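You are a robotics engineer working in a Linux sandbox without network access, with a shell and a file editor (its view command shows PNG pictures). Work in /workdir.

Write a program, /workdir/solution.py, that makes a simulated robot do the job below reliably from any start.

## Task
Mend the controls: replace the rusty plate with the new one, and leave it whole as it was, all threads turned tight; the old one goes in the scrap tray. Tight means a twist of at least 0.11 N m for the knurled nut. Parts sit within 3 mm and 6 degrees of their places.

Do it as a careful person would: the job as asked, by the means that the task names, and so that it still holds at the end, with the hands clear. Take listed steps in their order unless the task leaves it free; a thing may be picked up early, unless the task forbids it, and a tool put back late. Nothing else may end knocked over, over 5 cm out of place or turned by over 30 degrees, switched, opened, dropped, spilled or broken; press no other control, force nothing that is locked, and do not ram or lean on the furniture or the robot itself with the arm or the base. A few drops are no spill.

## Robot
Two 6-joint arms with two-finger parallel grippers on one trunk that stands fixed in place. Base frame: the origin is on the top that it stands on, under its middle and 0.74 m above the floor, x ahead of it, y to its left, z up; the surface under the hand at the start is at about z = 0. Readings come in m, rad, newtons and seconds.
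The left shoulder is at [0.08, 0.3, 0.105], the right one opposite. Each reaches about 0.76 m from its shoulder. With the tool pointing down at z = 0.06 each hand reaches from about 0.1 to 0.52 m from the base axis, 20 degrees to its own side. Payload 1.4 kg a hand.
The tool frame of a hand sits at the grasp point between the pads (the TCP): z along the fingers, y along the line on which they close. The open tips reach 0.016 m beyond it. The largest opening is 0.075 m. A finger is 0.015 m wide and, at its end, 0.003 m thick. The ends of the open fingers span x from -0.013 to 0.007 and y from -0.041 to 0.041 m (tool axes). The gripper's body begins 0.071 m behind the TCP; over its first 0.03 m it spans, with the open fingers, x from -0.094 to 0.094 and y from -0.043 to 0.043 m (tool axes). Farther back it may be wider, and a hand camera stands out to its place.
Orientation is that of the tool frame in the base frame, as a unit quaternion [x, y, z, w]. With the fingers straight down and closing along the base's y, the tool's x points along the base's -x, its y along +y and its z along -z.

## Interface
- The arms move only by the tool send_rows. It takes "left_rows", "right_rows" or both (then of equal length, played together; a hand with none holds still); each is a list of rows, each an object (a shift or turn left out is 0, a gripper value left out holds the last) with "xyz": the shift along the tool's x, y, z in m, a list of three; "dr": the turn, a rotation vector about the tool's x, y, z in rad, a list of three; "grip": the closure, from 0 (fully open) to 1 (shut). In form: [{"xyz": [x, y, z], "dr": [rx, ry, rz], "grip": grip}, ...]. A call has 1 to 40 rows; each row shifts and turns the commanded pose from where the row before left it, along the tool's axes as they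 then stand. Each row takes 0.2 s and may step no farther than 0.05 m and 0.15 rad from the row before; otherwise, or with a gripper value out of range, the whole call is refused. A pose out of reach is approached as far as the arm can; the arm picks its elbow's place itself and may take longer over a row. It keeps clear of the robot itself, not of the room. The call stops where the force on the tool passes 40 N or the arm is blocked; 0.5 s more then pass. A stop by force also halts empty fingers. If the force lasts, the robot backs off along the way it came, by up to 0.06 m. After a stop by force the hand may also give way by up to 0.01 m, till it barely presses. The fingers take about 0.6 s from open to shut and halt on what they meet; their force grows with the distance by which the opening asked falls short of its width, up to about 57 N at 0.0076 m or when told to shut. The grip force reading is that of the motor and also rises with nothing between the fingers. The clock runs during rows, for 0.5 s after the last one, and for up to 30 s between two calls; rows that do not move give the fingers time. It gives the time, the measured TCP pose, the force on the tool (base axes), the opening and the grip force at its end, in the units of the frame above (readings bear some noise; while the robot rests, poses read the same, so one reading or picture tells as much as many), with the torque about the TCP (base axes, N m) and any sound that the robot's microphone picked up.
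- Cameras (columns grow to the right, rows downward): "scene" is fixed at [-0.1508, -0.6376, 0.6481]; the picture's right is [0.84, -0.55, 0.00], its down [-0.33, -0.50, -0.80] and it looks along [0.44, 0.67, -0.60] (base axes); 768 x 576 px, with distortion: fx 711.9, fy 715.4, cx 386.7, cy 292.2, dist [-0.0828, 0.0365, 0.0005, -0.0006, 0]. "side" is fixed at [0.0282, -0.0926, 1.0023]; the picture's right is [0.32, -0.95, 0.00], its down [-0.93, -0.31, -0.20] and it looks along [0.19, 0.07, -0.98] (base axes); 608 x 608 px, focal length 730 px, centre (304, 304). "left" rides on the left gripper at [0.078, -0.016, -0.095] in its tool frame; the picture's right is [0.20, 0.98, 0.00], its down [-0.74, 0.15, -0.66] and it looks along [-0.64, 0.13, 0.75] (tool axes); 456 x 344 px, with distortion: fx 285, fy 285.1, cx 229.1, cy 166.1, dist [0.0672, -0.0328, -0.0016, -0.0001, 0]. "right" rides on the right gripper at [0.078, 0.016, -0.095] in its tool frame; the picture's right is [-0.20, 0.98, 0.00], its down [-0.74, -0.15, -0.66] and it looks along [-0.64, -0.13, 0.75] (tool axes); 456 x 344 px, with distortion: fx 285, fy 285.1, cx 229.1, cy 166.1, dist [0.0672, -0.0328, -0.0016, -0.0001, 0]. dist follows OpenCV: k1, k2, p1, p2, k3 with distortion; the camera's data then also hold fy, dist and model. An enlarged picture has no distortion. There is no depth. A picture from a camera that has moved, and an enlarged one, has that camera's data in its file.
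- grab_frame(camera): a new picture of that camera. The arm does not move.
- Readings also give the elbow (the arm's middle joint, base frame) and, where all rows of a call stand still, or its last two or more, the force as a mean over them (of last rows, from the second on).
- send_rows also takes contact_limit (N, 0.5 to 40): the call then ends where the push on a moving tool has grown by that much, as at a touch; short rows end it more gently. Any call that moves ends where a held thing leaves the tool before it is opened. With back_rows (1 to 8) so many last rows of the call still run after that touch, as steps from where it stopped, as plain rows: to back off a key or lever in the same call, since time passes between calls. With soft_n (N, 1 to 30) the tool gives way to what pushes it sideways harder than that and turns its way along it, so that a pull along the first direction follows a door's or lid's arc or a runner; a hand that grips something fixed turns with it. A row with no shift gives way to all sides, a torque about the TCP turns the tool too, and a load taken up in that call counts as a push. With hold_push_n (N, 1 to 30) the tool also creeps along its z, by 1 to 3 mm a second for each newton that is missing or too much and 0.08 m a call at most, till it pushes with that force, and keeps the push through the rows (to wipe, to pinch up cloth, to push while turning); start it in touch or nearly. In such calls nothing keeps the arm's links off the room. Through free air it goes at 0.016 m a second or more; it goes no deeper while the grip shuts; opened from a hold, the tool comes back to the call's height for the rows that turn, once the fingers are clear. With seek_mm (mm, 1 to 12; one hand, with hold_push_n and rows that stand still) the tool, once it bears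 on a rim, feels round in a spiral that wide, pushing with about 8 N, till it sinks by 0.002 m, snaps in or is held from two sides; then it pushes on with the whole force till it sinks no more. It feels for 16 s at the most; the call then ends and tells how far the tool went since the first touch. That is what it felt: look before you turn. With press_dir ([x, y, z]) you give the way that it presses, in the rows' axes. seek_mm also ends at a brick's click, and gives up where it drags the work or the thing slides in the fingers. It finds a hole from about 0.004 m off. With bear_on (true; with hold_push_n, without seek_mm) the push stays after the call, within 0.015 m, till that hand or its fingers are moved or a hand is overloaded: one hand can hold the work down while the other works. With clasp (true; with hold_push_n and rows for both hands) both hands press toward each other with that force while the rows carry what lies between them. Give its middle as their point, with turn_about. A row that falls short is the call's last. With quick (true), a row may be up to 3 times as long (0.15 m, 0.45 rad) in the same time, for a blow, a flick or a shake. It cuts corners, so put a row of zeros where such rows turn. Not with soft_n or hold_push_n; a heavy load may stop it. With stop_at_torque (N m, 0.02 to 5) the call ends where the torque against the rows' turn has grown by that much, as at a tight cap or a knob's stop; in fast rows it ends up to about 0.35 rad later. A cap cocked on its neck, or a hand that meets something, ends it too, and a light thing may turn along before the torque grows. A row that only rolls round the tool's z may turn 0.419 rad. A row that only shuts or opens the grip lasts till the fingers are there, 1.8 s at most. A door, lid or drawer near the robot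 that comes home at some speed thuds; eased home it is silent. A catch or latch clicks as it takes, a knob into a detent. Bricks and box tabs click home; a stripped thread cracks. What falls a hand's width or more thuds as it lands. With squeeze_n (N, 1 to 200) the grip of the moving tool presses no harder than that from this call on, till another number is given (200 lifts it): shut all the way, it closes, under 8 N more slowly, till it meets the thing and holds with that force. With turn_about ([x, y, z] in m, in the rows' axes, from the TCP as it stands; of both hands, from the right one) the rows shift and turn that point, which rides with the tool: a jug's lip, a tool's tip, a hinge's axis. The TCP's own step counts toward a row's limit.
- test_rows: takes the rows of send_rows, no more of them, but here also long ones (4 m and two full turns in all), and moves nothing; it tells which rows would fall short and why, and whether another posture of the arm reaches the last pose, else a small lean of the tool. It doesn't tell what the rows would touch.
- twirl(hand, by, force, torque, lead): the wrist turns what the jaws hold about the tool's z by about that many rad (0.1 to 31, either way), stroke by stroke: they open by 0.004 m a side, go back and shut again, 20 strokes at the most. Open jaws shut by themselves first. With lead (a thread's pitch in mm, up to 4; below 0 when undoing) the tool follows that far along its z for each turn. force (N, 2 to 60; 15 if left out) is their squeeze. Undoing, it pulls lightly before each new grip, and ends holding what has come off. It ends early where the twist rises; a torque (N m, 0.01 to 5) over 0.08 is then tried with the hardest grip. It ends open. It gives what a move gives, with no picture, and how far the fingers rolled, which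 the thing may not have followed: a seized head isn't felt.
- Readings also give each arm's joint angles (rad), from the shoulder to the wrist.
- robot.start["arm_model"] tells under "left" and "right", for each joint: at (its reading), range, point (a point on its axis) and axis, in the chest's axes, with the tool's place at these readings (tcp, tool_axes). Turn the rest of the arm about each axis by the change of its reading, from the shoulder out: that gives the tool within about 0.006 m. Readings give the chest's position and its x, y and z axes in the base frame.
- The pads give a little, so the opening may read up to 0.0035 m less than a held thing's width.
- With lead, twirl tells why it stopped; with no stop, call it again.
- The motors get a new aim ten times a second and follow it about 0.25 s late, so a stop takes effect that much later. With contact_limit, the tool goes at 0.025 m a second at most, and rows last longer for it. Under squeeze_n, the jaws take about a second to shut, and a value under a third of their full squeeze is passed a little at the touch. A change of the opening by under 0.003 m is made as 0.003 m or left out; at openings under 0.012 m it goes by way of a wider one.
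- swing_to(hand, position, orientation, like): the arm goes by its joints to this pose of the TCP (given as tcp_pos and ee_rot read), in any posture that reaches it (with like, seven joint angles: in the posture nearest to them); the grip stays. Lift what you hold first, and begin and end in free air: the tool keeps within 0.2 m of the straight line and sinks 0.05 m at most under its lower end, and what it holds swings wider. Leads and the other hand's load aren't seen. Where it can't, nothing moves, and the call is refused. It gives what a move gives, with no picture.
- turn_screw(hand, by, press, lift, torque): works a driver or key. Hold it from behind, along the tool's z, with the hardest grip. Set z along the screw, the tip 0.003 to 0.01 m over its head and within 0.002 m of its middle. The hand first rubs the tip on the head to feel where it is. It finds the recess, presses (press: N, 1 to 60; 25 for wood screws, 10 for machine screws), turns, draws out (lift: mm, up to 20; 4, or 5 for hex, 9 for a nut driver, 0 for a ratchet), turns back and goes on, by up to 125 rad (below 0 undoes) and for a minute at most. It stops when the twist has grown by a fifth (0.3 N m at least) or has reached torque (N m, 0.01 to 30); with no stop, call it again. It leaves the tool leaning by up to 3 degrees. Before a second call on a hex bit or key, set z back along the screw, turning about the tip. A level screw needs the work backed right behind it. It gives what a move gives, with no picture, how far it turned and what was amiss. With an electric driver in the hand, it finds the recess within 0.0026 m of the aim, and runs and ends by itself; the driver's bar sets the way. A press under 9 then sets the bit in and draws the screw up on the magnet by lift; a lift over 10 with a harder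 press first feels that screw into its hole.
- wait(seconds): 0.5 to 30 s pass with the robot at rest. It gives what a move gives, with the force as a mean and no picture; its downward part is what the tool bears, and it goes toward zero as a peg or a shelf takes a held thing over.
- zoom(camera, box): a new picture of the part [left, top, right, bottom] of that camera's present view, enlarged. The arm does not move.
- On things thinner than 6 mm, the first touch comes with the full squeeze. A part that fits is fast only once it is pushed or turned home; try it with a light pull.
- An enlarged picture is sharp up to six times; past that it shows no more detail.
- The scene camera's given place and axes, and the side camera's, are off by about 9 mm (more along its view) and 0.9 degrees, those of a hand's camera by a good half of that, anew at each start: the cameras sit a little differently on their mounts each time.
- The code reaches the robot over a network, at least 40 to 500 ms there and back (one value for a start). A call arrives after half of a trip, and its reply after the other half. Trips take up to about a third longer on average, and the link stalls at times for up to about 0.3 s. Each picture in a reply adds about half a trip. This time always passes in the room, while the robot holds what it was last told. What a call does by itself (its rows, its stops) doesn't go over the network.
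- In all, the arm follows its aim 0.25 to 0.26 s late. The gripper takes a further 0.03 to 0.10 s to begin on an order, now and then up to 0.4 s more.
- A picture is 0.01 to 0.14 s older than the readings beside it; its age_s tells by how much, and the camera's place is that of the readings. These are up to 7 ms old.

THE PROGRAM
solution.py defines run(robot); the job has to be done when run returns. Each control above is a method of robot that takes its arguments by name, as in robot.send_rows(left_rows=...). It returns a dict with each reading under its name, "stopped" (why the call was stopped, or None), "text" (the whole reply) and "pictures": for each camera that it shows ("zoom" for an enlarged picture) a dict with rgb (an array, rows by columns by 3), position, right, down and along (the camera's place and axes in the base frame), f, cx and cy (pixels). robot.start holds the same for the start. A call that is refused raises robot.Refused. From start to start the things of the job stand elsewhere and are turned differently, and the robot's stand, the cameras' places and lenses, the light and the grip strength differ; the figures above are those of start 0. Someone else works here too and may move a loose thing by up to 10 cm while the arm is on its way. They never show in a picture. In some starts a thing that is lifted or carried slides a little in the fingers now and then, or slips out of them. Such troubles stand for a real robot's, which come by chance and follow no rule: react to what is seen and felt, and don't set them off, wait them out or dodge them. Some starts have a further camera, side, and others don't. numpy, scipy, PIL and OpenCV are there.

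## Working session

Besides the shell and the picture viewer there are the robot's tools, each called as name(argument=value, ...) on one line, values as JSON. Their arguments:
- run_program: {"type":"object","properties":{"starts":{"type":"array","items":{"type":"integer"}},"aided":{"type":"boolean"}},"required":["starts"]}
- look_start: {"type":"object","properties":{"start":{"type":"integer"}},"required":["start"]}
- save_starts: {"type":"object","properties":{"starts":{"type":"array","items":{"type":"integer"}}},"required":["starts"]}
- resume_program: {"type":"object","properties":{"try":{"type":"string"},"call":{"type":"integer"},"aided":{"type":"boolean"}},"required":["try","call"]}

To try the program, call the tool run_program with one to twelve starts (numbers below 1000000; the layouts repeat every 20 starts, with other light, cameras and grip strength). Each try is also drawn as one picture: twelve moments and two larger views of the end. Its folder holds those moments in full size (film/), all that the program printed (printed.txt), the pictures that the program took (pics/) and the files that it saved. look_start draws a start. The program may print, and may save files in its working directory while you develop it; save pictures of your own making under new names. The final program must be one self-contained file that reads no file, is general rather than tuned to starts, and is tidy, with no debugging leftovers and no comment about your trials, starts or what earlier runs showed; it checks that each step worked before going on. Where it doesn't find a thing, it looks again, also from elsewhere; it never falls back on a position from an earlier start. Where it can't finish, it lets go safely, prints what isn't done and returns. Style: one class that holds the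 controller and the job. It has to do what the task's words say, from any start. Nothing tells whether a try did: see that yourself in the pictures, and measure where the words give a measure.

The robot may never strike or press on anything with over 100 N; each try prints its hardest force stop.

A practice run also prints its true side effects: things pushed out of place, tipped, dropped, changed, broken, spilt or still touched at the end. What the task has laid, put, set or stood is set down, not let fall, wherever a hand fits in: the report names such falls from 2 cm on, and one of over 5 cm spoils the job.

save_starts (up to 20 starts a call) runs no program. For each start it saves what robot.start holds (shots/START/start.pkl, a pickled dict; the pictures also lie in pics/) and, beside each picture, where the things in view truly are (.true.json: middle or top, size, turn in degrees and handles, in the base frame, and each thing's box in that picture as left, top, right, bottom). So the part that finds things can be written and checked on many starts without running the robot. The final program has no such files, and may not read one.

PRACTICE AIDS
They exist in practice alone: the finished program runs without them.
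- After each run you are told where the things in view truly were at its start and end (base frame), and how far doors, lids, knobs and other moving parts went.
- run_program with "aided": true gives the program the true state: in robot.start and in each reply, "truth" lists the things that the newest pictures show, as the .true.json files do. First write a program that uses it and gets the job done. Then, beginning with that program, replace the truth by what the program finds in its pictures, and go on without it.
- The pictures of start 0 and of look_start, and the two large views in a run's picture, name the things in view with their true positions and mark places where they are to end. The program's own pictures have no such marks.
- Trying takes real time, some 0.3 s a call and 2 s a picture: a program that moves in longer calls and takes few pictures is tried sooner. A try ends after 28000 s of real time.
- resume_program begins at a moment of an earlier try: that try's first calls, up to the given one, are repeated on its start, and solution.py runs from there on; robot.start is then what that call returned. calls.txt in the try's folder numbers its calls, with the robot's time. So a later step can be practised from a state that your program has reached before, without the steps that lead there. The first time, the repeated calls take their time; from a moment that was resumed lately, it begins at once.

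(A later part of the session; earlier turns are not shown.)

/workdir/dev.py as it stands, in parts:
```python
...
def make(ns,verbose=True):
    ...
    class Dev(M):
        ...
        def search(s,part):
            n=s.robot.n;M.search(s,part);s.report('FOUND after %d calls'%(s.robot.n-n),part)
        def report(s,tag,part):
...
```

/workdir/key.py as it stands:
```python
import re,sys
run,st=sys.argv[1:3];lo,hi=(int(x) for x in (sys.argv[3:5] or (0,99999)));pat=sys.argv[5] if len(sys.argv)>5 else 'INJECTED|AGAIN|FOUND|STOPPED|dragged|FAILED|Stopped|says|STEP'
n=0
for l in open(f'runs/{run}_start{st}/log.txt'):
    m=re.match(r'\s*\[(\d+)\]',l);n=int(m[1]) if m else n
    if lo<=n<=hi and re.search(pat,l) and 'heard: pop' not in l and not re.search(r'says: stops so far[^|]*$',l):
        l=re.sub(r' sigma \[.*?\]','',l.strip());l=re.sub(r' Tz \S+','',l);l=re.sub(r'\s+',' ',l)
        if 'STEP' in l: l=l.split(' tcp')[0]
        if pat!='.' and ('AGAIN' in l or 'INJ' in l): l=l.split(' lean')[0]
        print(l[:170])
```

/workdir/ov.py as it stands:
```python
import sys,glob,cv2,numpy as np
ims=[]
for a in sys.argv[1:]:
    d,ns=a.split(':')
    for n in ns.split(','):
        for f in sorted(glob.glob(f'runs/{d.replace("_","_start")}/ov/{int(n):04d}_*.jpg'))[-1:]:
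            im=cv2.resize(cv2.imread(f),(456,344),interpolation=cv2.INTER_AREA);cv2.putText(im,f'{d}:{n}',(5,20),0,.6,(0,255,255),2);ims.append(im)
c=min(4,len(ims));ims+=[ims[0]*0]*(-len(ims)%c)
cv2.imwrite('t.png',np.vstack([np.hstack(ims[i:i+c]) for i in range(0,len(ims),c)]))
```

run_program(starts=[0,2,3,5,8,10,11,13,15,17,18,19], aided=true)

```text
start 0: the program ran to its end; ended at 1643 s after 945 calls; force stops 0; side effects: cp scrap was pushed out of place; picture: runs/035_start0/film.png
truly, at the start (base frame, m): new plate middle [0.272, 0.197, 0.02], turned -127.0 degrees; knurled nut middle [0.232, 0.028, 0.047], turned -90.0 degrees; dome knob middle [0.232, 0.028, 0.062], turned -90.0 degrees; knurled nut middle [0.232, -0.02, 0.047], turned -90.0 degrees; dome knob middle [0.232, -0.02, 0.062], turned -90.0 degrees; knurled nut middle [0.232, -0.068, 0.047], turned -90.0 degrees; dome knob middle [0.232, -0.068, 0.062], turned -90.0 degrees; rusty plate middle [0.232, -0.02, 0.043], turned -90.0 degrees; scrap tray top [0.274, -0.266, 0.004], turned -75.0 degrees; scrap tray middle [0.274, -0.266, 0.014], turned -75.0 degrees; control parts board middle [0.233, 0.225, 0.01], turned -127.0 degrees; control leaflet middle [0.535, -0.07, 0.133], turned -85.0 degrees; yellow patch lead middle [0.353, -0.566, 0.003]; control jig middle [0.232, -0.02, 0.032], turned -90.0 degrees
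truly, at the end (base frame, m): new plate middle [0.272, 0.197, 0.02], turned -127.0 degrees; knurled nut middle [0.155, 0.029, 0.003], turned 38.0 degrees; dome knob middle [0.309, 0.03, 0.009], turned -78.0 degrees; knurled nut middle [0.154, -0.02, 0.003], turned 35.0 degrees; dome knob middle [0.377, -0.022, 0.009], turned 21.0 degrees; knurled nut middle [0.154, -0.067, 0.003], turned 39.0 degrees; dome knob middle [0.318, -0.069, 0.009], turned -56.0 degrees; rusty plate middle [0.287, -0.074, 0.009], turned 90.0 degrees; scrap tray top [0.324, -0.276, 0.004], turned -74.0 degrees; scrap tray middle [0.324, -0.276, 0.014], turned -74.0 degrees; control parts board middle [0.233, 0.225, 0.01], turned -127.0 degrees; carton middle [0.197, 0.61, 0.009], turned 0.0 degrees; blue patch lead middle [0.271, -0.566, 0.003]; yellow patch lead middle [0.353, -0.566, 0.003]; carton middle [0.067, 0.61, 0.011], turned 0.0 degrees; control jig middle [0.232, -0.02, 0.032], turned -90.0 degrees
truly, parts that move: shipping box right back ear turns from 90 (shut) to 0 (open) degrees: 0 at the start, 0 to 0 on the way, 0 at the end; shipping box right lid wing turns from 90 (shut) to 0 (open) degrees: 0 at the start, 0 to 0 on the way, 0 at the end; shipping box right side turns from 90 (shut) to 0 (open) degrees: 0 at the start, 0 to 0 on the way, 0 at the end
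FAILED 5 943 Unfinished('the step failed again and again')

start 2: the program ran to its end; ended at 1246 s after 784 calls; force stops 0; side effects: none; picture: runs/035_start2/film.png
truly, at the start (base frame, m): new plate middle [0.291, 0.33, 0.02], turned -102.0 degrees; knurled nut middle [0.282, 0.128, 0.047], turned -90.0 degrees; dome knob middle [0.282, 0.128, 0.062], turned -90.0 degrees; knurled nut middle [0.282, 0.08, 0.047], turned -90.0 degrees; dome knob middle [0.282, 0.08, 0.062], turned -90.0 degrees; knurled nut middle [0.282, 0.032, 0.047], turned -90.0 degrees; dome knob middle [0.282, 0.032, 0.062], turned -90.0 degrees; rusty plate middle [0.282, 0.08, 0.043], turned -90.0 degrees; scrap tray top [0.297, -0.166, 0.004], turned -91.0 degrees; control parts board middle [0.244, 0.34, 0.01], turned -102.0 degrees; scrap tray middle [0.297, -0.166, 0.014], turned -91.0 degrees; yellow patch lead middle [0.403, -0.466, 0.003]; blue patch lead middle [0.321, -0.466, 0.003]; control jig middle [0.282, 0.08, 0.032], turned -90.0 degrees; control leaflet middle [0.584, 0.077, 0.133], turned -91.0 degrees
truly, at the end (base frame, m): new plate middle [0.291, 0.33, 0.02], turned -102.0 degrees; knurled nut middle [0.205, 0.129, 0.003], turned 9.0 degrees; dome knob middle [0.362, 0.129, 0.009], turned -126.0 degrees; knurled nut middle [0.207, 0.08, 0.003], turned 13.0 degrees; dome knob middle [0.36, 0.08, 0.009], turned -126.0 degrees; knurled nut middle [0.206, 0.033, 0.003], turned 12.0 degrees; dome knob middle [0.361, 0.032, 0.009], turned -126.0 degrees; rusty plate middle [0.307, -0.17, 0.005], turned -91.0 degrees; scrap tray top [0.307, -0.169, 0.004], turned -91.0 degrees; control parts board middle [0.244, 0.34, 0.01],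 turned -102.0 degrees; red patch lead middle [0.239, -0.467, 0.003]; blue patch lead middle [0.321, -0.466, 0.003]; red plug middle [0.219, -0.55, 0.006], turned 90.0 degrees; red plug middle [0.259, -0.55, 0.006], turned 86.0 degrees; scrap tray middle [0.307, -0.169, 0.014], turned -91.0 degrees; blue plug middle [0.301, -0.55, 0.006], turned 125.0 degrees
DONE 6 1241.8

start 3: the program ran to its end; ended at 1664 s after 932 calls; force stops 1, the hardest at 40 N; side effects: none; picture: runs/035_start3/film.png
truly, at the start (base frame, m): new plate middle [0.339, 0.36, 0.02], turned -83.0 degrees; knurled nut middle [0.282, 0.178, 0.047], turned -90.0 degrees; dome knob middle [0.282, 0.178, 0.062], turned -90.0 degrees; knurled nut middle [0.282, 0.13, 0.047], turned -90.0 degrees; dome knob middle [0.282, 0.13, 0.062], turned -90.0 degrees; knurled nut middle [0.282, 0.082, 0.047], turned -90.0 degrees; dome knob middle [0.282, 0.082, 0.062], turned -90.0 degrees; rusty plate middle [0.282, 0.13, 0.043], turned -90.0 degrees; scrap tray top [0.235, -0.137, 0.004], turned -102.0 degrees; yellow patch lead middle [0.403, -0.416, 0.003]; control parts board middle [0.292, 0.354, 0.01], turned -83.0 degrees; blue patch lead middle [0.321, -0.416, 0.003]; control leaflet middle [0.59, 0.183, 0.133], turned -100.0 degrees; control jig middle [0.282, 0.13, 0.032], turned -90.0 degrees; yellow plug middle [0.383, -0.5, 0.006], turned 96.0 degrees; yellow plug middle [0.423, -0.5, 0.006], turned 65.0 degrees
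truly, at the end (base frame, m): new plate middle [0.339, 0.36, 0.02], turned -83.0 degrees; knurled nut middle [0.206, 0.18, 0.003], turned 12.0 degrees; dome knob middle [0.431, 0.165, 0.009], turned -106.0 degrees; knurled nut middle [0.206, 0.132, 0.003], turned 11.0 degrees; dome knob middle [0.394, 0.124, 0.009], turned -126.0 degrees; knurled nut middle [0.204, 0.083, 0.003], turned -16.0 degrees; dome knob middle [0.376, 0.076, 0.009], turned -159.0 degrees; rusty plate middle [0.339, 0.11, 0.008], turned -91.0 degrees; scrap tray top [0.252, -0.134, 0.004], turned -102.0 degrees; control parts board middle [0.292, 0.354, 0.01], turned -83.0 degrees; red patch lead middle [0.239, -0.417, 0.003]; blue patch lead middle [0.321, -0.416, 0.003]; red plug middle [0.259, -0.5, 0.006], turned 86.0 degrees; red plug middle [0.219, -0.5, 0.006], turned 90.0 degrees; blue plug middle [0.301, -0.5, 0.006], turned 125.0 degrees; yellow patch lead middle [0.403, -0.416, 0.003]
FAILED 1 930 Unfinished('the step failed again and again')

start 5: the program ran to its end; ended at 1865 s after 1081 calls; force stops 1, the hardest at 40 N; side effects: cp rusty was dropped, not set down; picture: runs/035_start5/film.png
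truly, at the start (base frame, m): new plate middle [0.337, 0.251, 0.02], turned -108.0 degrees; knurled nut middle [0.282, 0.078, 0.047], turned -90.0 degrees; dome knob middle [0.282, 0.078, 0.062], turned -90.0 degrees; knurled nut middle [0.282, 0.03, 0.047], turned -90.0 degrees; dome knob middle [0.282, 0.03, 0.062], turned -90.0 degrees; knurled nut middle [0.282, -0.018, 0.047], turned -90.0 degrees; dome knob middle [0.282, -0.018, 0.062], turned -90.0 degrees; rusty plate middle [0.282, 0.03, 0.043], turned -90.0 degrees; scrap tray top [0.255, -0.243, 0.004], turned -75.0 degrees; control parts board middle [0.291, 0.265, 0.01], turned -108.0 degrees; scrap tray middle [0.255, -0.243, 0.014], turned -75.0 degrees; yellow patch lead middle [0.403, -0.516, 0.003]; blue patch lead middle [0.321, -0.516, 0.003]; red patch lead middle [0.239, -0.517, 0.003]; control jig middle [0.282, 0.03, 0.032], turned -90.0 degrees; control leaflet middle [0.565, 0.017, 0.133], turned -95.0 degrees
truly, at the end (base frame, m): new plate middle [0.337, 0.251, 0.02], turned -108.0 degrees; knurled nut middle [0.204, 0.078, 0.003], turned 12.0 degrees; dome knob middle [0.363, 0.081, 0.009], turned -122.0 degrees; knurled nut middle [0.203, 0.028, 0.003], turned 18.0 degrees; dome knob middle [0.36, 0.031, 0.009], turned -125.0 degrees; knurled nut middle [0.205, -0.019, 0.003], turned 45.0 degrees; dome knob middle [0.36, -0.014, 0.009], turned -76.0 degrees; rusty plate middle [0.272, -0.075, 0.017], turned 5.0 degrees; scrap tray top [0.282, -0.248, 0.004], turned -76.0 degrees; control parts board middle [0.291, 0.265, 0.01], turned -108.0 degrees; scrap tray middle [0.282, -0.248, 0.014], turned -76.0 degrees; red patch lead middle [0.239, -0.517, 0.003]; blue patch lead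 middle [0.321, -0.516, 0.003]; red plug middle [0.259, -0.6, 0.006], turned 86.0 degrees; yellow patch lead middle [0.403, -0.516, 0.003]; blue plug middle [0.301, -0.6, 0.006], turned 125.0 degrees
truly, parts that move: shipping box right back ear turns from 90 (shut) to 0 (open) degrees: 0 at the start, 0 to 0 on the way, 0 at the end
FAILED 3 1079 Unfinished('a rusty plate was not found')

start 8: the program ran to its end; ended at 659 s after 383 calls; force stops 0; side effects: none; picture: runs/035_start8/film.png
truly, at the start (base frame, m): new plate middle [0.291, 0.404, 0.02], turned -59.0 degrees; knurled nut middle [0.282, 0.178, 0.047], turned -90.0 degrees; dome knob middle [0.282, 0.178, 0.062], turned -90.0 degrees; knurled nut middle [0.282, 0.13, 0.047], turned -90.0 degrees; dome knob middle [0.282, 0.13, 0.062], turned -90.0 degrees; knurled nut middle [0.282, 0.082, 0.047], turned -90.0 degrees; dome knob middle [0.282, 0.082, 0.062], turned -90.0 degrees; rusty plate middle [0.282, 0.13, 0.043], turned -90.0 degrees; scrap tray top [0.272, -0.128, 0.004], turned -76.0 degrees; yellow patch lead middle [0.403, -0.416, 0.003]; blue patch lead middle [0.321, -0.416, 0.003]; control leaflet middle [0.549, 0.162, 0.133], turned -81.0 degrees; control parts board middle [0.25, 0.38, 0.01], turned -59.0 degrees; control jig middle [0.282, 0.13, 0.032], turned -90.0 degrees; red patch lead middle [0.239, -0.417, 0.003]; yellow plug middle [0.423, -0.5, 0.006], turned 65.0 degrees
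truly, at the end (base frame, m): new plate middle [0.291, 0.404, 0.02], turned -59.0 degrees; knurled nut middle [0.197, 0.177, 0.003], turned 11.0 degrees; dome knob middle [0.36, 0.178, 0.009], turned -150.0 degrees; knurled nut middle [0.197, 0.132, 0.003], turned 12.0 degrees; dome knob middle [0.361, 0.129, 0.009], turned -128.0 degrees; knurled nut middle [0.197, 0.083, 0.003], turned 15.0 degrees; dome knob middle [0.36, 0.082, 0.009], turned -126.0 degrees; rusty plate middle [0.221, 0.115, 0.008], turned -90.0 degrees; scrap tray top [0.272, -0.128, 0.004], turned -76.0 degrees; control parts board middle [0.25, 0.38, 0.01], turned -59.0 degrees; red patch lead middle [0.239, -0.417, 0.003]; blue patch lead middle [0.321, -0.416, 0.003]; red plug middle [0.259, -0.5, 0.006], turned 86.0 degrees; blue plug middle [0.301, -0.5, 0.006], turned 125.0 degrees; red plug middle [0.219, -0.5, 0.006], turned 90.0 degrees; blue plug middle [0.341, -0.5, 0.006], turned 87.0 degrees
FAILED 0 381 Unfinished('the step failed again and again')

start 10: the program ran to its end; ended at 923 s after 608 calls; force stops 0; side effects: none; picture: runs/035_start10/film.png
truly, at the start (base frame, m): new plate middle [0.283, 0.343, 0.02], turned -110.0 degrees; knurled nut middle [0.232, 0.178, 0.047], turned -90.0 degrees; dome knob middle [0.232, 0.178, 0.062], turned -90.0 degrees; knurled nut middle [0.232, 0.13, 0.047], turned -90.0 degrees; dome knob middle [0.232, 0.13, 0.062], turned -90.0 degrees; knurled nut middle [0.232, 0.082, 0.047], turned -90.0 degrees; dome knob middle [0.232, 0.082, 0.062], turned -90.0 degrees; rusty plate middle [0.232, 0.13, 0.043], turned -90.0 degrees; scrap tray top [0.193, -0.142, 0.004], turned -93.0 degrees; control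 leaflet middle [0.5, 0.184, 0.133], turned -86.0 degrees; yellow patch lead middle [0.353, -0.416, 0.003]; blue patch lead middle [0.271, -0.416, 0.003]; control parts board middle [0.238, 0.359, 0.01], turned -110.0 degrees; blue plug middle [0.291, -0.5, 0.006], turned 87.0 degrees; control jig middle [0.232, 0.13, 0.032], turned -90.0 degrees; red patch lead middle [0.189, -0.417, 0.003]
truly, at the end (base frame, m): new plate middle [0.283, 0.343, 0.02], turned -110.0 degrees; knurled nut middle [0.156, 0.181, 0.003], turned 45.0 degrees; dome knob middle [0.31, 0.178, 0.009], turned -125.0 degrees; knurled nut middle [0.156, 0.132, 0.003], turned 8.0 degrees; dome knob middle [0.311, 0.128, 0.009], turned -124.0 degrees; knurled nut middle [0.156, 0.084, 0.003], turned 10.0 degrees; dome knob middle [0.312, 0.082, 0.009], turned -102.0 degrees; rusty plate middle [0.24, 0.174, 0.051], turned -86.0 degrees; scrap tray top [0.21, -0.146, 0.004], turned -93.0 degrees; control parts board middle [0.238, 0.359, 0.01], turned -110.0 degrees; blue patch lead middle [0.271, -0.416, 0.003]; red patch lead middle [0.189, -0.417, 0.003]; yellow patch lead middle [0.353, -0.416, 0.003]; blue plug middle [0.251, -0.5, 0.006], turned 125.0 degrees; blue plug middle [0.291, -0.5, 0.006], turned 87.0 degrees; red plug middle [0.209, -0.5, 0.006], turned 86.0 degrees
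FAILED 2 606 Unfinished('a rusty plate was not found')

start 11: the program ran to its end; ended at 1388 s after 868 calls; force stops 0; side effects: none; picture: runs/035_start11/film.png
truly, at the start (base frame, m): new plate middle [0.297, 0.24, 0.02], turned -91.0 degrees; knurled nut middle [0.282, 0.078, 0.047], turned -90.0 degrees; dome knob middle [0.282, 0.078, 0.062], turned -90.0 degrees; knurled nut middle [0.282, 0.03, 0.047], turned -90.0 degrees; dome knob middle [0.282, 0.03, 0.062], turned -90.0 degrees; knurled nut middle [0.282, -0.018, 0.047], turned -90.0 degrees; dome knob middle [0.282, -0.018, 0.062], turned -90.0 degrees; rusty plate middle [0.282, 0.03, 0.043], turned -90.0 degrees; scrap tray middle [0.325, -0.196, 0.014], turned -87.0 degrees; control parts board middle [0.249, 0.241, 0.01], turned -91.0 degrees; yellow patch lead middle [0.403, -0.516, 0.003]; control leaflet middle [0.532, 0.083, 0.133], turned -101.0 degrees; control jig middle [0.282, 0.03, 0.032], turned -90.0 degrees; carton middle [0.247, 0.66, 0.009], turned 0.0 degrees
truly, at the end (base frame, m): new plate middle [0.297, 0.24, 0.02], turned -91.0 degrees; knurled nut middle [0.206, 0.08, 0.003], turned 16.0 degrees; dome knob middle [0.364, 0.082, 0.009], turned -128.0 degrees; knurled nut middle [0.206, 0.03, 0.003], turned 14.0 degrees; dome knob middle [0.371, 0.029, 0.009], turned -104.0 degrees; knurled nut middle [0.205, -0.013, 0.003], turned 32.0 degrees; dome knob middle [0.372, -0.022, 0.009], turned -74.0 degrees; rusty plate middle [0.345, -0.006, 0.001], turned -90.0 degrees; scrap tray top [0.355, -0.202, 0.004], turned -87.0 degrees; control parts board middle [0.249, 0.241, 0.01], turned -91.0 degrees; red patch lead middle [0.239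, -0.517, 0.003]; blue patch lead middle [0.321, -0.516, 0.003]; scrap tray middle [0.355, -0.202, 0.014], turned -87.0 degrees; yellow patch lead middle [0.403, -0.516, 0.003]; blue plug middle [0.301, -0.6, 0.006], turned 125.0 degrees; blue plug middle [0.341, -0.6, 0.006], turned 87.0 degrees
truly, parts that move: shipping box right back ear turns from 90 (shut) to 0 (open) degrees: 0 at the start, 0 to 0 on the way, 0 at the end; shipping box right side turns from 90 (shut) to 0 (open) degrees: 0 at the start, 0 to 0 on the way, 0 at the end
FAILED 4 866 Unfinished('the step failed again and again')

start 13: the program ran to its end; ended at 1250 s after 920 calls; force stops 0; side effects: none; picture: runs/035_start13/film.png
truly, at the start (base frame, m): new plate middle [0.306, 0.331, 0.02], turned -82.0 degrees; knurled nut middle [0.282, 0.128, 0.047], turned -90.0 degrees; dome knob middle [0.282, 0.128, 0.062], turned -90.0 degrees; knurled nut middle [0.282, 0.08, 0.047], turned -90.0 degrees; dome knob middle [0.282, 0.08, 0.062], turned -90.0 degrees; knurled nut middle [0.282, 0.032, 0.047], turned -90.0 degrees; dome knob middle [0.282, 0.032, 0.062], turned -90.0 degrees; rusty plate middle [0.282, 0.08, 0.043], turned -90.0 degrees; scrap tray top [0.267, -0.17, 0.004], turned -115.0 degrees; control parts board middle [0.259, 0.325, 0.01], turned -82.0 degrees; yellow patch lead middle [0.403, -0.466, 0.003]; scrap tray middle [0.267, -0.17, 0.014], turned -115.0 degrees; blue patch lead middle [0.321, -0.466, 0.003]; red patch lead middle [0.239, -0.467, 0.003]; control jig middle [0.282, 0.08, 0.032], turned -90.0 degrees; yellow plug middle [0.383, -0.55, 0.006], turned 96.0 degrees
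truly, at the end (base frame, m): new plate middle [0.306, 0.331, 0.02], turned -82.0 degrees; knurled nut middle [0.206, 0.129, 0.003], turned 10.0 degrees; dome knob middle [0.362, 0.127, 0.009], turned -126.0 degrees; knurled nut middle [0.205, 0.081, 0.003], turned 14.0 degrees; dome knob middle [0.361, 0.078, 0.009], turned -126.0 degrees; knurled nut middle [0.205, 0.033, 0.003], turned 13.0 degrees; dome knob middle [0.36, 0.031, 0.009], turned -104.0 degrees; rusty plate middle [0.257, -0.168, 0.005], turned -115.0 degrees; scrap tray top [0.257, -0.166, 0.004], turned -115.0 degrees; control parts board middle [0.259, 0.325, 0.01], turned -82.0 degrees; red patch lead middle [0.239, -0.467, 0.003]; blue patch lead middle [0.321, -0.466, 0.003]; scrap tray middle [0.257, -0.166, 0.014], turned -115.0 degrees; red plug middle [0.219, -0.55, 0.006], turned 90.0 degrees; red plug middle [0.259, -0.55, 0.006], turned 86.0 degrees; yellow patch lead middle [0.403, -0.466, 0.003]
DONE 6 1246.6

start 15: the program ran to its end; ended at 1007 s after 779 calls; force stops 0; side effects: none; picture: runs/035_start15/film.png
truly, at the start (base frame, m): new plate middle [0.285, 0.289, 0.02], turned -95.0 degrees; knurled nut middle [0.232, 0.078, 0.047], turned -90.0 degrees; dome knob middle [0.232, 0.078, 0.062], turned -90.0 degrees; knurled nut middle [0.232, 0.03, 0.047], turned -90.0 degrees; dome knob middle [0.232, 0.03, 0.062], turned -90.0 degrees; knurled nut middle [0.232, -0.018, 0.047], turned -90.0 degrees; dome knob middle [0.232, -0.018, 0.062], turned -90.0 degrees; rusty plate middle [0.232, 0.03, 0.043], turned -90.0 degrees; scrap tray top [0.211, -0.206, 0.004], turned -104.0 degrees; control parts board middle [0.237, 0.293, 0.01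], turned -95.0 degrees; scrap tray middle [0.211, -0.206, 0.014], turned -104.0 degrees; yellow patch lead middle [0.353, -0.516, 0.003]; blue patch lead middle [0.271, -0.516, 0.003]; control leaflet middle [0.515, 0.008, 0.133], turned -92.0 degrees; red patch lead middle [0.189, -0.517, 0.003]; control jig middle [0.232, 0.03, 0.032], turned -90.0 degrees
truly, at the end (base frame, m): new plate middle [0.285, 0.289, 0.02], turned -95.0 degrees; knurled nut middle [0.155, 0.078, 0.003], turned 10.0 degrees; dome knob middle [0.312, 0.079, 0.009], turned -124.0 degrees; knurled nut middle [0.155, 0.029, 0.003], turned 10.0 degrees; dome knob middle [0.312, 0.029, 0.009], turned -102.0 degrees; knurled nut middle [0.158, -0.017, 0.003], turned 36.0 degrees; dome knob middle [0.313, -0.02, 0.009], turned -79.0 degrees; rusty plate middle [0.231, -0.2, 0.005], turned -106.0 degrees; scrap tray top [0.227, -0.212, 0.004], turned -106.0 degrees; control parts board middle [0.237, 0.293, 0.01], turned -95.0 degrees; blue patch lead middle [0.271, -0.516, 0.003]; red patch lead middle [0.189, -0.517, 0.003]; scrap tray middle [0.227, -0.212, 0.014], turned -106.0 degrees; yellow patch lead middle [0.353, -0.516, 0.003]; blue plug middle [0.291, -0.6, 0.006], turned 87.0 degrees; yellow plug middle [0.333, -0.6, 0.006], turned 96.0 degrees
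truly, parts that move: shipping box right lid wing turns from 90 (shut) to 0 (open) degrees: 0 at the start, 0 to 0 on the way, 0 at the end; shipping box right side turns from 90 (shut) to 0 (open) degrees: 0 at the start, 0 to 0 on the way, 0 at the end
DONE 6 1003.8

start 17: the program ran to its end; ended at 1276 s after 887 calls; force stops 0; side effects: none; picture: runs/035_start17/film.png
truly, at the start (base frame, m): new plate middle [0.309, 0.317, 0.02], turned -76.0 degrees; knurled nut middle [0.282, 0.128, 0.047], turned -90.0 degrees; dome knob middle [0.282, 0.128, 0.062], turned -90.0 degrees; dome knob middle [0.282, 0.08, 0.062], turned -90.0 degrees; knurled nut middle [0.282, 0.032, 0.047], turned -90.0 degrees; dome knob middle [0.282, 0.032, 0.062], turned -90.0 degrees; rusty plate middle [0.282, 0.08, 0.043], turned -90.0 degrees; scrap tray top [0.316, -0.206, 0.004], turned -103.0 degrees; scrap tray middle [0.316, -0.206, 0.014], turned -103.0 degrees; control parts board middle [0.263, 0.305, 0.01], turned -76.0 degrees; yellow patch lead middle [0.403, -0.466, 0.003]; blue patch lead middle [0.321, -0.466, 0.003]; control jig middle [0.282, 0.08, 0.032], turned -90.0 degrees; control leaflet middle [0.577, 0.026, 0.133], turned -79.0 degrees
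truly, at the end (base frame, m): new plate middle [0.309, 0.317, 0.02], turned -76.0 degrees; knurled nut middle [0.203, 0.127, 0.003], turned 12.0 degrees; dome knob middle [0.36, 0.126, 0.009], turned -127.0 degrees; knurled nut middle [0.203, 0.077, 0.003], turned 8.0 degrees; dome knob middle [0.359, 0.078, 0.009], turned -126.0 degrees; knurled nut middle [0.204, 0.031, 0.003], turned 14.0 degrees; dome knob middle [0.36, 0.03, 0.009], turned -103.0 degrees; rusty plate middle [0.333, -0.214, 0.005], turned -104.0 degrees; scrap tray top [0.332, -0.215, 0.004], turned -103.0 degrees; control parts board middle [0.263, 0.305, 0.01], turned -76.0 degrees; red patch lead middle [0.239, -0.467, 0.003]; blue patch lead middle [0.321, -0.466, 0.003]; scrap tray middle [0.332, -0.215, 0.014], turned -103.0 degrees; yellow patch lead middle [0.403, -0.466, 0.003]; red plug middle [0.259, -0.55, 0.006], turned 86.0 degrees; red plug middle [0.219, -0.55, 0.006], turned 90.0 degrees
DONE 6 1272.7

start 18: the program ran to its end; ended at 1162 s after 904 calls; force stops 0; side effects: none; picture: runs/035_start18/film.png
truly, at the start (base frame, m): new plate middle [0.29, 0.258, 0.02], turned -113.0 degrees; knurled nut middle [0.282, 0.078, 0.047], turned -90.0 degrees; dome knob middle [0.282, 0.078, 0.062], turned -90.0 degrees; knurled nut middle [0.282, 0.03, 0.047], turned -90.0 degrees; dome knob middle [0.282, 0.03, 0.062], turned -90.0 degrees; knurled nut middle [0.282, -0.018, 0.047], turned -90.0 degrees; dome knob middle [0.282, -0.018, 0.062], turned -90.0 degrees; rusty plate middle [0.282, 0.03, 0.043], turned -90.0 degrees; scrap tray top [0.3, -0.26, 0.004], turned -96.0 degrees; scrap tray middle [0.3, -0.26, 0.014], turned -96.0 degrees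; control parts board middle [0.246, 0.276, 0.01], turned -113.0 degrees; yellow patch lead middle [0.403, -0.516, 0.003]; blue patch lead middle [0.321, -0.516, 0.003]; red patch lead middle [0.239, -0.517, 0.003]; control jig middle [0.282, 0.03, 0.032], turned -90.0 degrees; control leaflet middle [0.569, 0.024, 0.133], turned -97.0 degrees
truly, at the end (base frame, m): new plate middle [0.29, 0.258, 0.02], turned -113.0 degrees; knurled nut middle [0.206, 0.078, 0.003], turned 15.0 degrees; dome knob middle [0.361, 0.082, 0.009], turned -102.0 degrees; knurled nut middle [0.206, 0.029, 0.003], turned -53.0 degrees; dome knob middle [0.361, 0.031, 0.009], turned -103.0 degrees; knurled nut middle [0.203, -0.019, 0.003], turned 44.0 degrees; dome knob middle [0.338, 0.008, 0.009], turned -40.0 degrees; rusty plate middle [0.325, -0.274, 0.005], turned -98.0 degrees; scrap tray top [0.325, -0.271, 0.004], turned -97.0 degrees; control parts board middle [0.246, 0.276, 0.01], turned -113.0 degrees; scrap tray middle [0.325, -0.271, 0.014], turned -97.0 degrees; red patch lead middle [0.239, -0.517, 0.003]; blue patch lead middle [0.321, -0.516, 0.003]; yellow patch lead middle [0.403, -0.516, 0.003]; red plug middle [0.259, -0.6, 0.006], turned 86.0 degrees; blue plug middle [0.301, -0.6, 0.006], turned 125.0 degrees
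truly, parts that move: shipping box right side turns from 90 (shut) to 0 (open) degrees: 0 at the start, 0 to 0 on the way, 0 at the end; shipping box right back ear turns from 90 (shut) to 0 (open) degrees: 0 at the start, 0 to 0 on the way, 0 at the end
DONE 6 1159.7

start 19: the program ran to its end; ended at 1337 s after 939 calls; force stops 0; side effects: none; picture: runs/035_start19/film.png
truly, at the start (base frame, m): new plate middle [0.252, 0.256, 0.02], turned -97.0 degrees; knurled nut middle [0.232, 0.078, 0.047], turned -90.0 degrees; dome knob middle [0.232, 0.078, 0.062], turned -90.0 degrees; knurled nut middle [0.232, 0.03, 0.047], turned -90.0 degrees; dome knob middle [0.232, 0.03, 0.062], turned -90.0 degrees; knurled nut middle [0.232, -0.018, 0.047], turned -90.0 degrees; dome knob middle [0.232, -0.018, 0.062], turned -90.0 degrees; rusty plate middle [0.232, 0.03, 0.043], turned -90.0 degrees; scrap tray top [0.258, -0.235, 0.004], turned -106.0 degrees; scrap tray middle [0.258, -0.235, 0.014], turned -106.0 degrees; control parts board middle [0.204, 0.262, 0.01], turned -97.0 degrees; yellow patch lead middle [0.353, -0.516, 0.003]; blue patch lead middle [0.271, -0.516, 0.003]; control leaflet middle [0.52, 0.026, 0.133], turned -87.0 degrees; red patch lead middle [0.189, -0.517, 0.003]; yellow plug middle [0.373, -0.6, 0.006], turned 65.0 degrees
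truly, at the end (base frame, m): new plate middle [0.252, 0.256, 0.02], turned -97.0 degrees; knurled nut middle [0.153, 0.075, 0.003], turned 9.0 degrees; dome knob middle [0.313, 0.08, 0.009], turned -101.0 degrees; knurled nut middle [0.153, 0.027, 0.003], turned 12.0 degrees; dome knob middle [0.311, 0.03, 0.009], turned -101.0 degrees; knurled nut middle [0.155, -0.018, 0.003], turned 37.0 degrees; dome knob middle [0.313, -0.017, 0.009], turned -78.0 degrees; rusty plate middle [0.292, -0.254, 0.005], turned -107.0 degrees; scrap tray top [0.292, -0.253, 0.004], turned -107.0 degrees; scrap tray middle [0.292, -0.253, 0.014], turned -107.0 degrees; control parts board middle [0.204, 0.262, 0.01], turned -97.0 degrees; red patch lead middle [0.189, -0.517, 0.003]; blue patch lead middle [0.271, -0.516, 0.003]; yellow patch lead middle [0.353, -0.516, 0.003]; blue plug middle [0.251, -0.6, 0.006], turned 125.0 degrees; blue plug middle [0.291, -0.6, 0.006], turned 87.0 degrees
truly, parts that move: shipping box right lid wing turns from 90 (shut) to 0 (open) degrees: 0 at the start, 0 to 0 on the way, 0 at the end; shipping box right back ear turns from 90 (shut) to 0 (open) degrees: 0 at the start, 0 to 0 on the way, 0 at the end; shipping box right side turns from 90 (shut) to 0 (open) degrees: 0 at the start, 0 to 0 on the way, 0 at the end
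DONE 6 1334.5
```

```bash
cd /workdir; for s in 0 3 5 8 10 11; do echo "== $s"; n=$(grep -E "STEP" runs/035_start$s/log.txt | tail -1 | sed 's/\].*//; s/\[//'); python3 key.py 035 $s $n 9999 'INJECTED|FOUND.*plate|dragged|STEP|took|levelled|TROUBLE' | sed 's/ lean.* w / w /; s/FOUND after//; s/rusty plate//' | head -14; done
```

```text
== 0
[789] STEP scrap rust1 R t 1341
[806] took R t 1367 tcp [ 0.6 0.3 54.5] w 33.4 33.4
[809] INJECTED  R t 1373 tcp [ 27.4 -68.2 95. ]
[811] TROUBLE slipped R t 1376 tcp [ 26.9 -67.9 95.3] w 15.0 0.0
[817]  2 calls  [ 49. -50. 10.] tilt 36 yaw 2 | true ([50.0, -49.0, 11.0], 37, 90.0)
[822] dragged R t 1398 tcp [ 49.8 -46.1 30.2] w 0.0 39.0
[829]  2 calls  [ 52. -49. 9.] tilt 36 yaw -2 | true ([50.0, -48.0, 11.0], 36, 90.0)
[835] dragged R t 1423 tcp [ 65.3 -34.6 18. ] w 0.0 43.7
[842]  2 calls  [ 50. -48. 11.] tilt 37 yaw -1 | true ([50.0, -47.0, 11.0], 36, 90.0)
[847] dragged R t 1447 tcp [ 48.4 -45.9 30.2] w 0.0 36.6
[854]  2 calls  [ 51. -47. 11.] tilt 36 yaw -0 | true ([51.0, -46.0, 11.0], 35, 90.0)
[861] dragged R t 1474 tcp [ 65.2 -27.3 19.7] w 0.0 32.3
[868]  2 calls  [ 52. -47. 11.] tilt 33 yaw -1 | true ([53.0, -45.0, 10.0], 32, 90.0)
[873] dragged R t 1498 tcp [ 70. -59.3 21.9] w 0.0 21.8
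== 3
[419]  2 calls  [ -23. -257. 12.] tilt 1 yaw 168 | true ([-32.0, -256.0, 5.0], 0, -102.0)
[419] STEP refit rust1 R t 757
[421]  2 calls  [ -23. -257. 12.] tilt 1 yaw 168 | true ([-32.0, -256.0, 5.0], 0, -102.0)
[436] took R t 779 tcp [ -26.2 -256.5 25.8] w 33.2 30.8
[474] TROUBLE slipped R t 844 tcp [16.6 30.8 62.9] w 15.0 0.0
[482]  8 calls  [58. 28. 9.] tilt 29 yaw 0 | true ([52.0, 27.0, 10.0], 32, -90.0)
[491] dragged R t 876 tcp [37.1 4.3 28.2] w 0.0 41.5
[500]  8 calls  [64. 25. 8.] tilt 21 yaw 2 | true ([58.0, 27.0, 9.0], 25, -88.0)
[509] dragged R t 910 tcp [47.2 -4.5 10.3] w 0.3 0.0
[518]  8 calls  [93. 19. 1.] tilt 1 yaw 163 | true ([87.0, 22.0, 1.0], 0, -107.0)
[537] took R t 952 tcp [ 78.3 -18. 16.7] w 33.2 32.0
[888] TROUBLE slipped R t 1577 tcp [ 0.8 -39.9 54.6] w 19.6 0.1
[894]  6 calls  [53. 16. 10.] tilt 36 yaw 179 | true ([51.0, 18.0, 11.0], 36, -91.0)
[903] dragged R t 1602 tcp [52. 12.9 20.2] w 0.5 0.0
== 5
[621] STEP scrap rust1 R t 1035
[641] took R t 1064 tcp [-0.7 0.9 54.2] w 33.3 32.7
[644] INJECTED  R t 1071 tcp [ -3.2 -141.9 98.8]
[646] TROUBLE slipped R t 1074 tcp [ -3.4 -142.2 99.2] w 15.0 0.1
[654]  2 calls  [ -8. -116. 14.] tilt 13 yaw 103 | true ([-6.0, -113.0, 10.0], 18, 12.0)
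[669] took R t 1108 tcp [ -10.6 -100.7 28.4] w 14.7 30.3
[678]  2 calls  [ -9. -107. 10.] tilt 13 yaw 90 | true ([-8.0, -106.0, 10.0], 34, 0.0)
[690]  2 calls  [ -8. -107. 10.] tilt 9 yaw 90 | true ([-8.0, -106.0, 10.0], 34, 0.0)
[703] took R t 1158 tcp [ -59.8 -103. 18.7] w 1.8 34.5
[754]  44 calls  [ -8. -97. 15.] tilt 9 yaw 93 | true ([-8.0, -102.0, 17.0], 90, 0.0)
[786]  22 calls  [ -12. -114. 27.] tilt 18 yaw 89 | true ([-8.0, -102.0, 17.0], 90, 0.0)
[798] took R t 1335 tcp [ -11.3 -112.6 38.7] w 1.2 33.8
[835]  32 calls  [ -5. -110. 16.] tilt 10 yaw 92 | true ([-7.0, -110.0, 17.0], 90, 0.0)
[875]  32 calls  [ -8. -106. 10.] tilt 9 yaw 92 | true ([-7.0, -110.0, 17.0], 90, 0.0)
== 8
[225] STEP scrap rust1 L t 393
[246] took R t 420 tcp [ 0.3 0.9 54. ] w 33.3 30.5
[249] INJECTED  R t 425 tcp [ 0.4 -68.4 96.2]
[251] TROUBLE slipped R t 428 tcp [ -0.1 -68.7 98.6] w 15.0 0.1
[257]  2 calls  [-51. -8. 7.] tilt 32 yaw -180 | true ([-53.0, -9.0, 10.0], 148, -90.0)
[261] dragged R t 446 tcp [-62.9 10.4 22.8] w 0.0 23.8
[268]  2 calls  [-54. -7. 9.] tilt 28 yaw -180 | true ([-55.0, -8.0, 9.0], 150, -90.0)
[273] dragged R t 466 tcp [-59.7 -17.1 23.3] w 0.0 35.6
[280]  2 calls  [-55. -9. 9.] tilt 27 yaw -180 | true ([-56.0, -9.0, 9.0], 152, -90.0)
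[285] dragged R t 488 tcp [-60.5 -20.4 23.8] w 0.0 44.9
[292]  2 calls  [-56. -9. 10.] tilt 27 yaw 180 | true ([-56.0, -10.0, 9.0], 152, -90.0)
[299] dragged R t 510 tcp [-60.6 -20.4 24. ] w 0.0 31.3
[306]  2 calls  [-57. -10. 9.] tilt 26 yaw 180 | true ([-57.0, -11.0, 9.0], 153, -90.0)
[311] dragged R t 531 tcp [-62.5 -19. 23.1] w 0.0 45.3
== 10
[517]  2 calls  [ -23. -276. 6.] tilt 2 yaw 178 | true ([-24.0, -274.0, 5.0], 0, -92.0)
[517] STEP refit rust1 R t 787
[519]  2 calls  [ -22. -276. 4.] tilt 4 yaw 179 | true ([-24.0, -274.0, 5.0], 0, -92.0)
[534] took R t 804 tcp [ -22.1 -273.9 19. ] w 33.1 31.7
[574] TROUBLE slipped R t 860 tcp [ 3.4 43.1 72.3] w 25.2 0.0
== 11
[734]  2 calls  [ 68. -219. 4.] tilt 2 yaw 3 | true ([66.0, -219.0, 5.0], 0, -87.0)
[734] STEP refit rust1 R t 1163
[736]  2 calls  [ 68. -220. 4.] tilt 2 yaw 3 | true ([66.0, -219.0, 5.0], 0, -87.0)
[750] took R t 1182 tcp [ 64. -221.1 18.7] w 33.0 32.1
[754] TROUBLE slipped R t 1191 tcp [-0.9 0.1 91.1] w 15.0 0.0
[758]  4 calls  [ 56. -20. 8.] tilt 32 yaw 0 | true ([54.0, -17.0, 9.0], 150, -90.0)
[763] dragged R t 1208 tcp [ 66.3 -32.7 21.9] w 0.0 39.8
[768]  4 calls  [ 54. -19. 9.] tilt 32 yaw 0 | true ([54.0, -19.0, 9.0], 150, -90.0)
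[773] dragged R t 1225 tcp [ 71. -29.4 19.9] w 0.0 42.2
[778]  4 calls  [ 55. -20. 10.] tilt 32 yaw -0 | true ([54.0, -20.0, 9.0], 150, -90.0)
[783] dragged R t 1242 tcp [ 60.3 -27.7 21.9] w 0.0 31.3
[788]  4 calls  [ 55. -33. 9.] tilt 31 yaw -0 | true ([55.0, -33.0, 9.0], 151, -90.0)
[793] dragged R t 1259 tcp [ 62.9 -41.2 24.2] w 0.0 41.4
[798]  4 calls  [ 58. -40. 8.] tilt 28 yaw -0 | true ([57.0, -40.0, 8.0], 154, -90.0)
```

```bash
cd /workdir && ls runs/035_start8/ck* runs/035_start0/ck_*_8[0-3]* | xargs -n1 basename | tr '\n' ' '; python3 key.py 035 8 257 262 .; python3 key.py 035 0 817 823 . ; python3 key.py 035 10 534 575 . | cut -c1-150 | head -24; python3 ov.py 035_8:257 035_0:817 035_5:654,678 035_3:482,518 035_10:536,538
```

```text
ck_scrap_0_811.pkl ck_scrap_1_823.pkl ck_scrap_2_836.pkl ck_slipped_811.pkl ck_failed.pkl ck_scrap_0_251.pkl ck_scrap_10_370.pkl ck_scrap_11_381.pkl ck_scrap_1_262.pkl ck_scrap_2_274.pkl ck_scrap_3_286.pkl ck_scrap_4_300.pkl ck_scrap_5_312.pkl ck_scrap_6_326.pkl ck_scrap_7_337.pkl ck_scrap_8_348.pkl ck_scrap_9_359.pkl ck_scrap_rust1_225.pkl ck_slipped_251.pkl ck_take_off_knob0_13.pkl ck_take_off_knob1_41.pkl ck_take_off_knob2_62.pkl ck_take_off_nut0_86.pkl ck_take_off_nut1_130.pkl ck_take_off_nut2_176.pkl [257] fit rusty plate share 0.90 n 119 at [-50.63 -7.92 6.12]
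[257] FOUND after 2 calls rusty plate [-51. -8. 7.] tilt 32 yaw -180 | true ([-53.0, -9.0, 10.0], 148, -90.0)
[261] dragged R t 446 tcp [-62.9 10.4 22.8] lean [1.1 0.1] yaw 94.4 F [-0.8, -5.2, 3.7] w 0.0 23.8
[262] AGAIN scrap 1 R t 447 tcp [-63.4 9.4 44. ] lean [1.6 2.2] yaw 94.4 F [-0.6, -1.1, -1.1] w 0.0 24.3
[817] fit rusty plate share 0.90 n 128 at [ 48.9 -49.85 9.2 ]
[817] FOUND after 2 calls rusty plate [ 49. -50. 10.] tilt 36 yaw 2 | true ([50.0, -49.0, 11.0], 37, 90.0)
[822] dragged R t 1398 tcp [ 49.8 -46.1 30.2] lean [-2.4 -4.6] yaw 42.9 F [-0.9, -5.7, 10.0] w 0.0 39.0
[823] AGAIN scrap 1 R t 1400 tcp [ 48.3 -47.7 55. ] lean [-2.7 -5.3] yaw 42.9 F [-1.0, -0.4, -1.6] w 0.0 39.4
[534] took R t 804 tcp [ -22.1 -273.9 19. ] lean [-0.5 -0.9] yaw 88.2 F [-1.6, 3.3, 22.3] w 33.1 31.7
[535] lifted R t 807 tcp [ -28.3 -285.6 40.3] lean [-2.9 -3.9] yaw 88.0 F [-0.5, -0.1, -2.0] w 33.1 31.3
[536] fit held share 0.93 n 186 at [ -29.45 -289.87 24.86]
[539] fit held share 0.87 n 174 at [ 1.95 3.26 73.72]
[551] down 63 [0. 0.] foot 60.9 R t 822 tcp [11.9 37.1 78.1] lean [ 3.7 13.9] yaw 89.6 F [-1.6, -2.5, 6.9] w 33.1 31.4
[555] send_rows says: right hand out of reach, approached as far as the arm can: row 1 (row 1: joint 4 at its end (1 is at the shoulder); short by 0.0
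[557] down 51 [0. 0.] foot 58.7 R t 828 tcp [12.2 37.1 76. ] lean [ 3.4 13.1] yaw 89.5 F [-0.7, -0.7, 12.2] w 33.1 31.2
[558] circled foot 57.1 R t 836 tcp [11.9 38.1 74.4] lean [ 3.5 13.2] yaw 89.5 F [0.2, -2.1, 12.8] w 32.9 34.8
[564] down 51 [0. 0.] foot 56.2 R t 842 tcp [13.4 38.5 73.5] lean [ 3.4 13.3] yaw 89.6 F [-2.9, -3.1, 16.4] w 32.9 35.0
[565] circled foot 55.8 R t 850 tcp [12. 40.3 73.1] lean [ 3.2 13.5] yaw 89.9 F [-1.3, -3.4, 16.4] w 32.9 35.4
[571] down 51 [1.5 0. ] foot 48.7 R t 856 tcp [13.6 42. 66. ] lean [ 3.2 13.5] yaw 89.6 F [-3.1, -4.5, 15.0] w 31.2 24.9
[572] STOPPED send_rows: stopped in row 1 (right hand): the held thing left the tool; the commanded pose is now the measured one
[572] send_rows says: stopped in row 1 (right hand): the held thing left the tool; the commanded pose is now the measured one
[573] STOPPED send_rows: stopped in row 3 (right hand): the force on the tool changed by as much as was asked; the commanded pose now lies on the row'
[573] send_rows says: stopped in row 3 (right hand): the force on the tool changed by as much as was asked; the commanded pose now lies on the row's l
[574] TROUBLE slipped R t 860 tcp [ 3.4 43.1 72.3] lean [ 1.9 13.8] yaw 90.0 F [-1.1, -1.3, -0.3] w 25.2 0.0
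NEWLY [('rusty plate', [0.24, 0.174, 0.051], -86.0, 69)]
[574] AGAIN refit 0 R t 860 tcp [ 3.4 43.1 72.3] lean [ 1.9 13.8] yaw 90.0 F [-1.1, -1.3, -0.3] w 25.2 0.0
```

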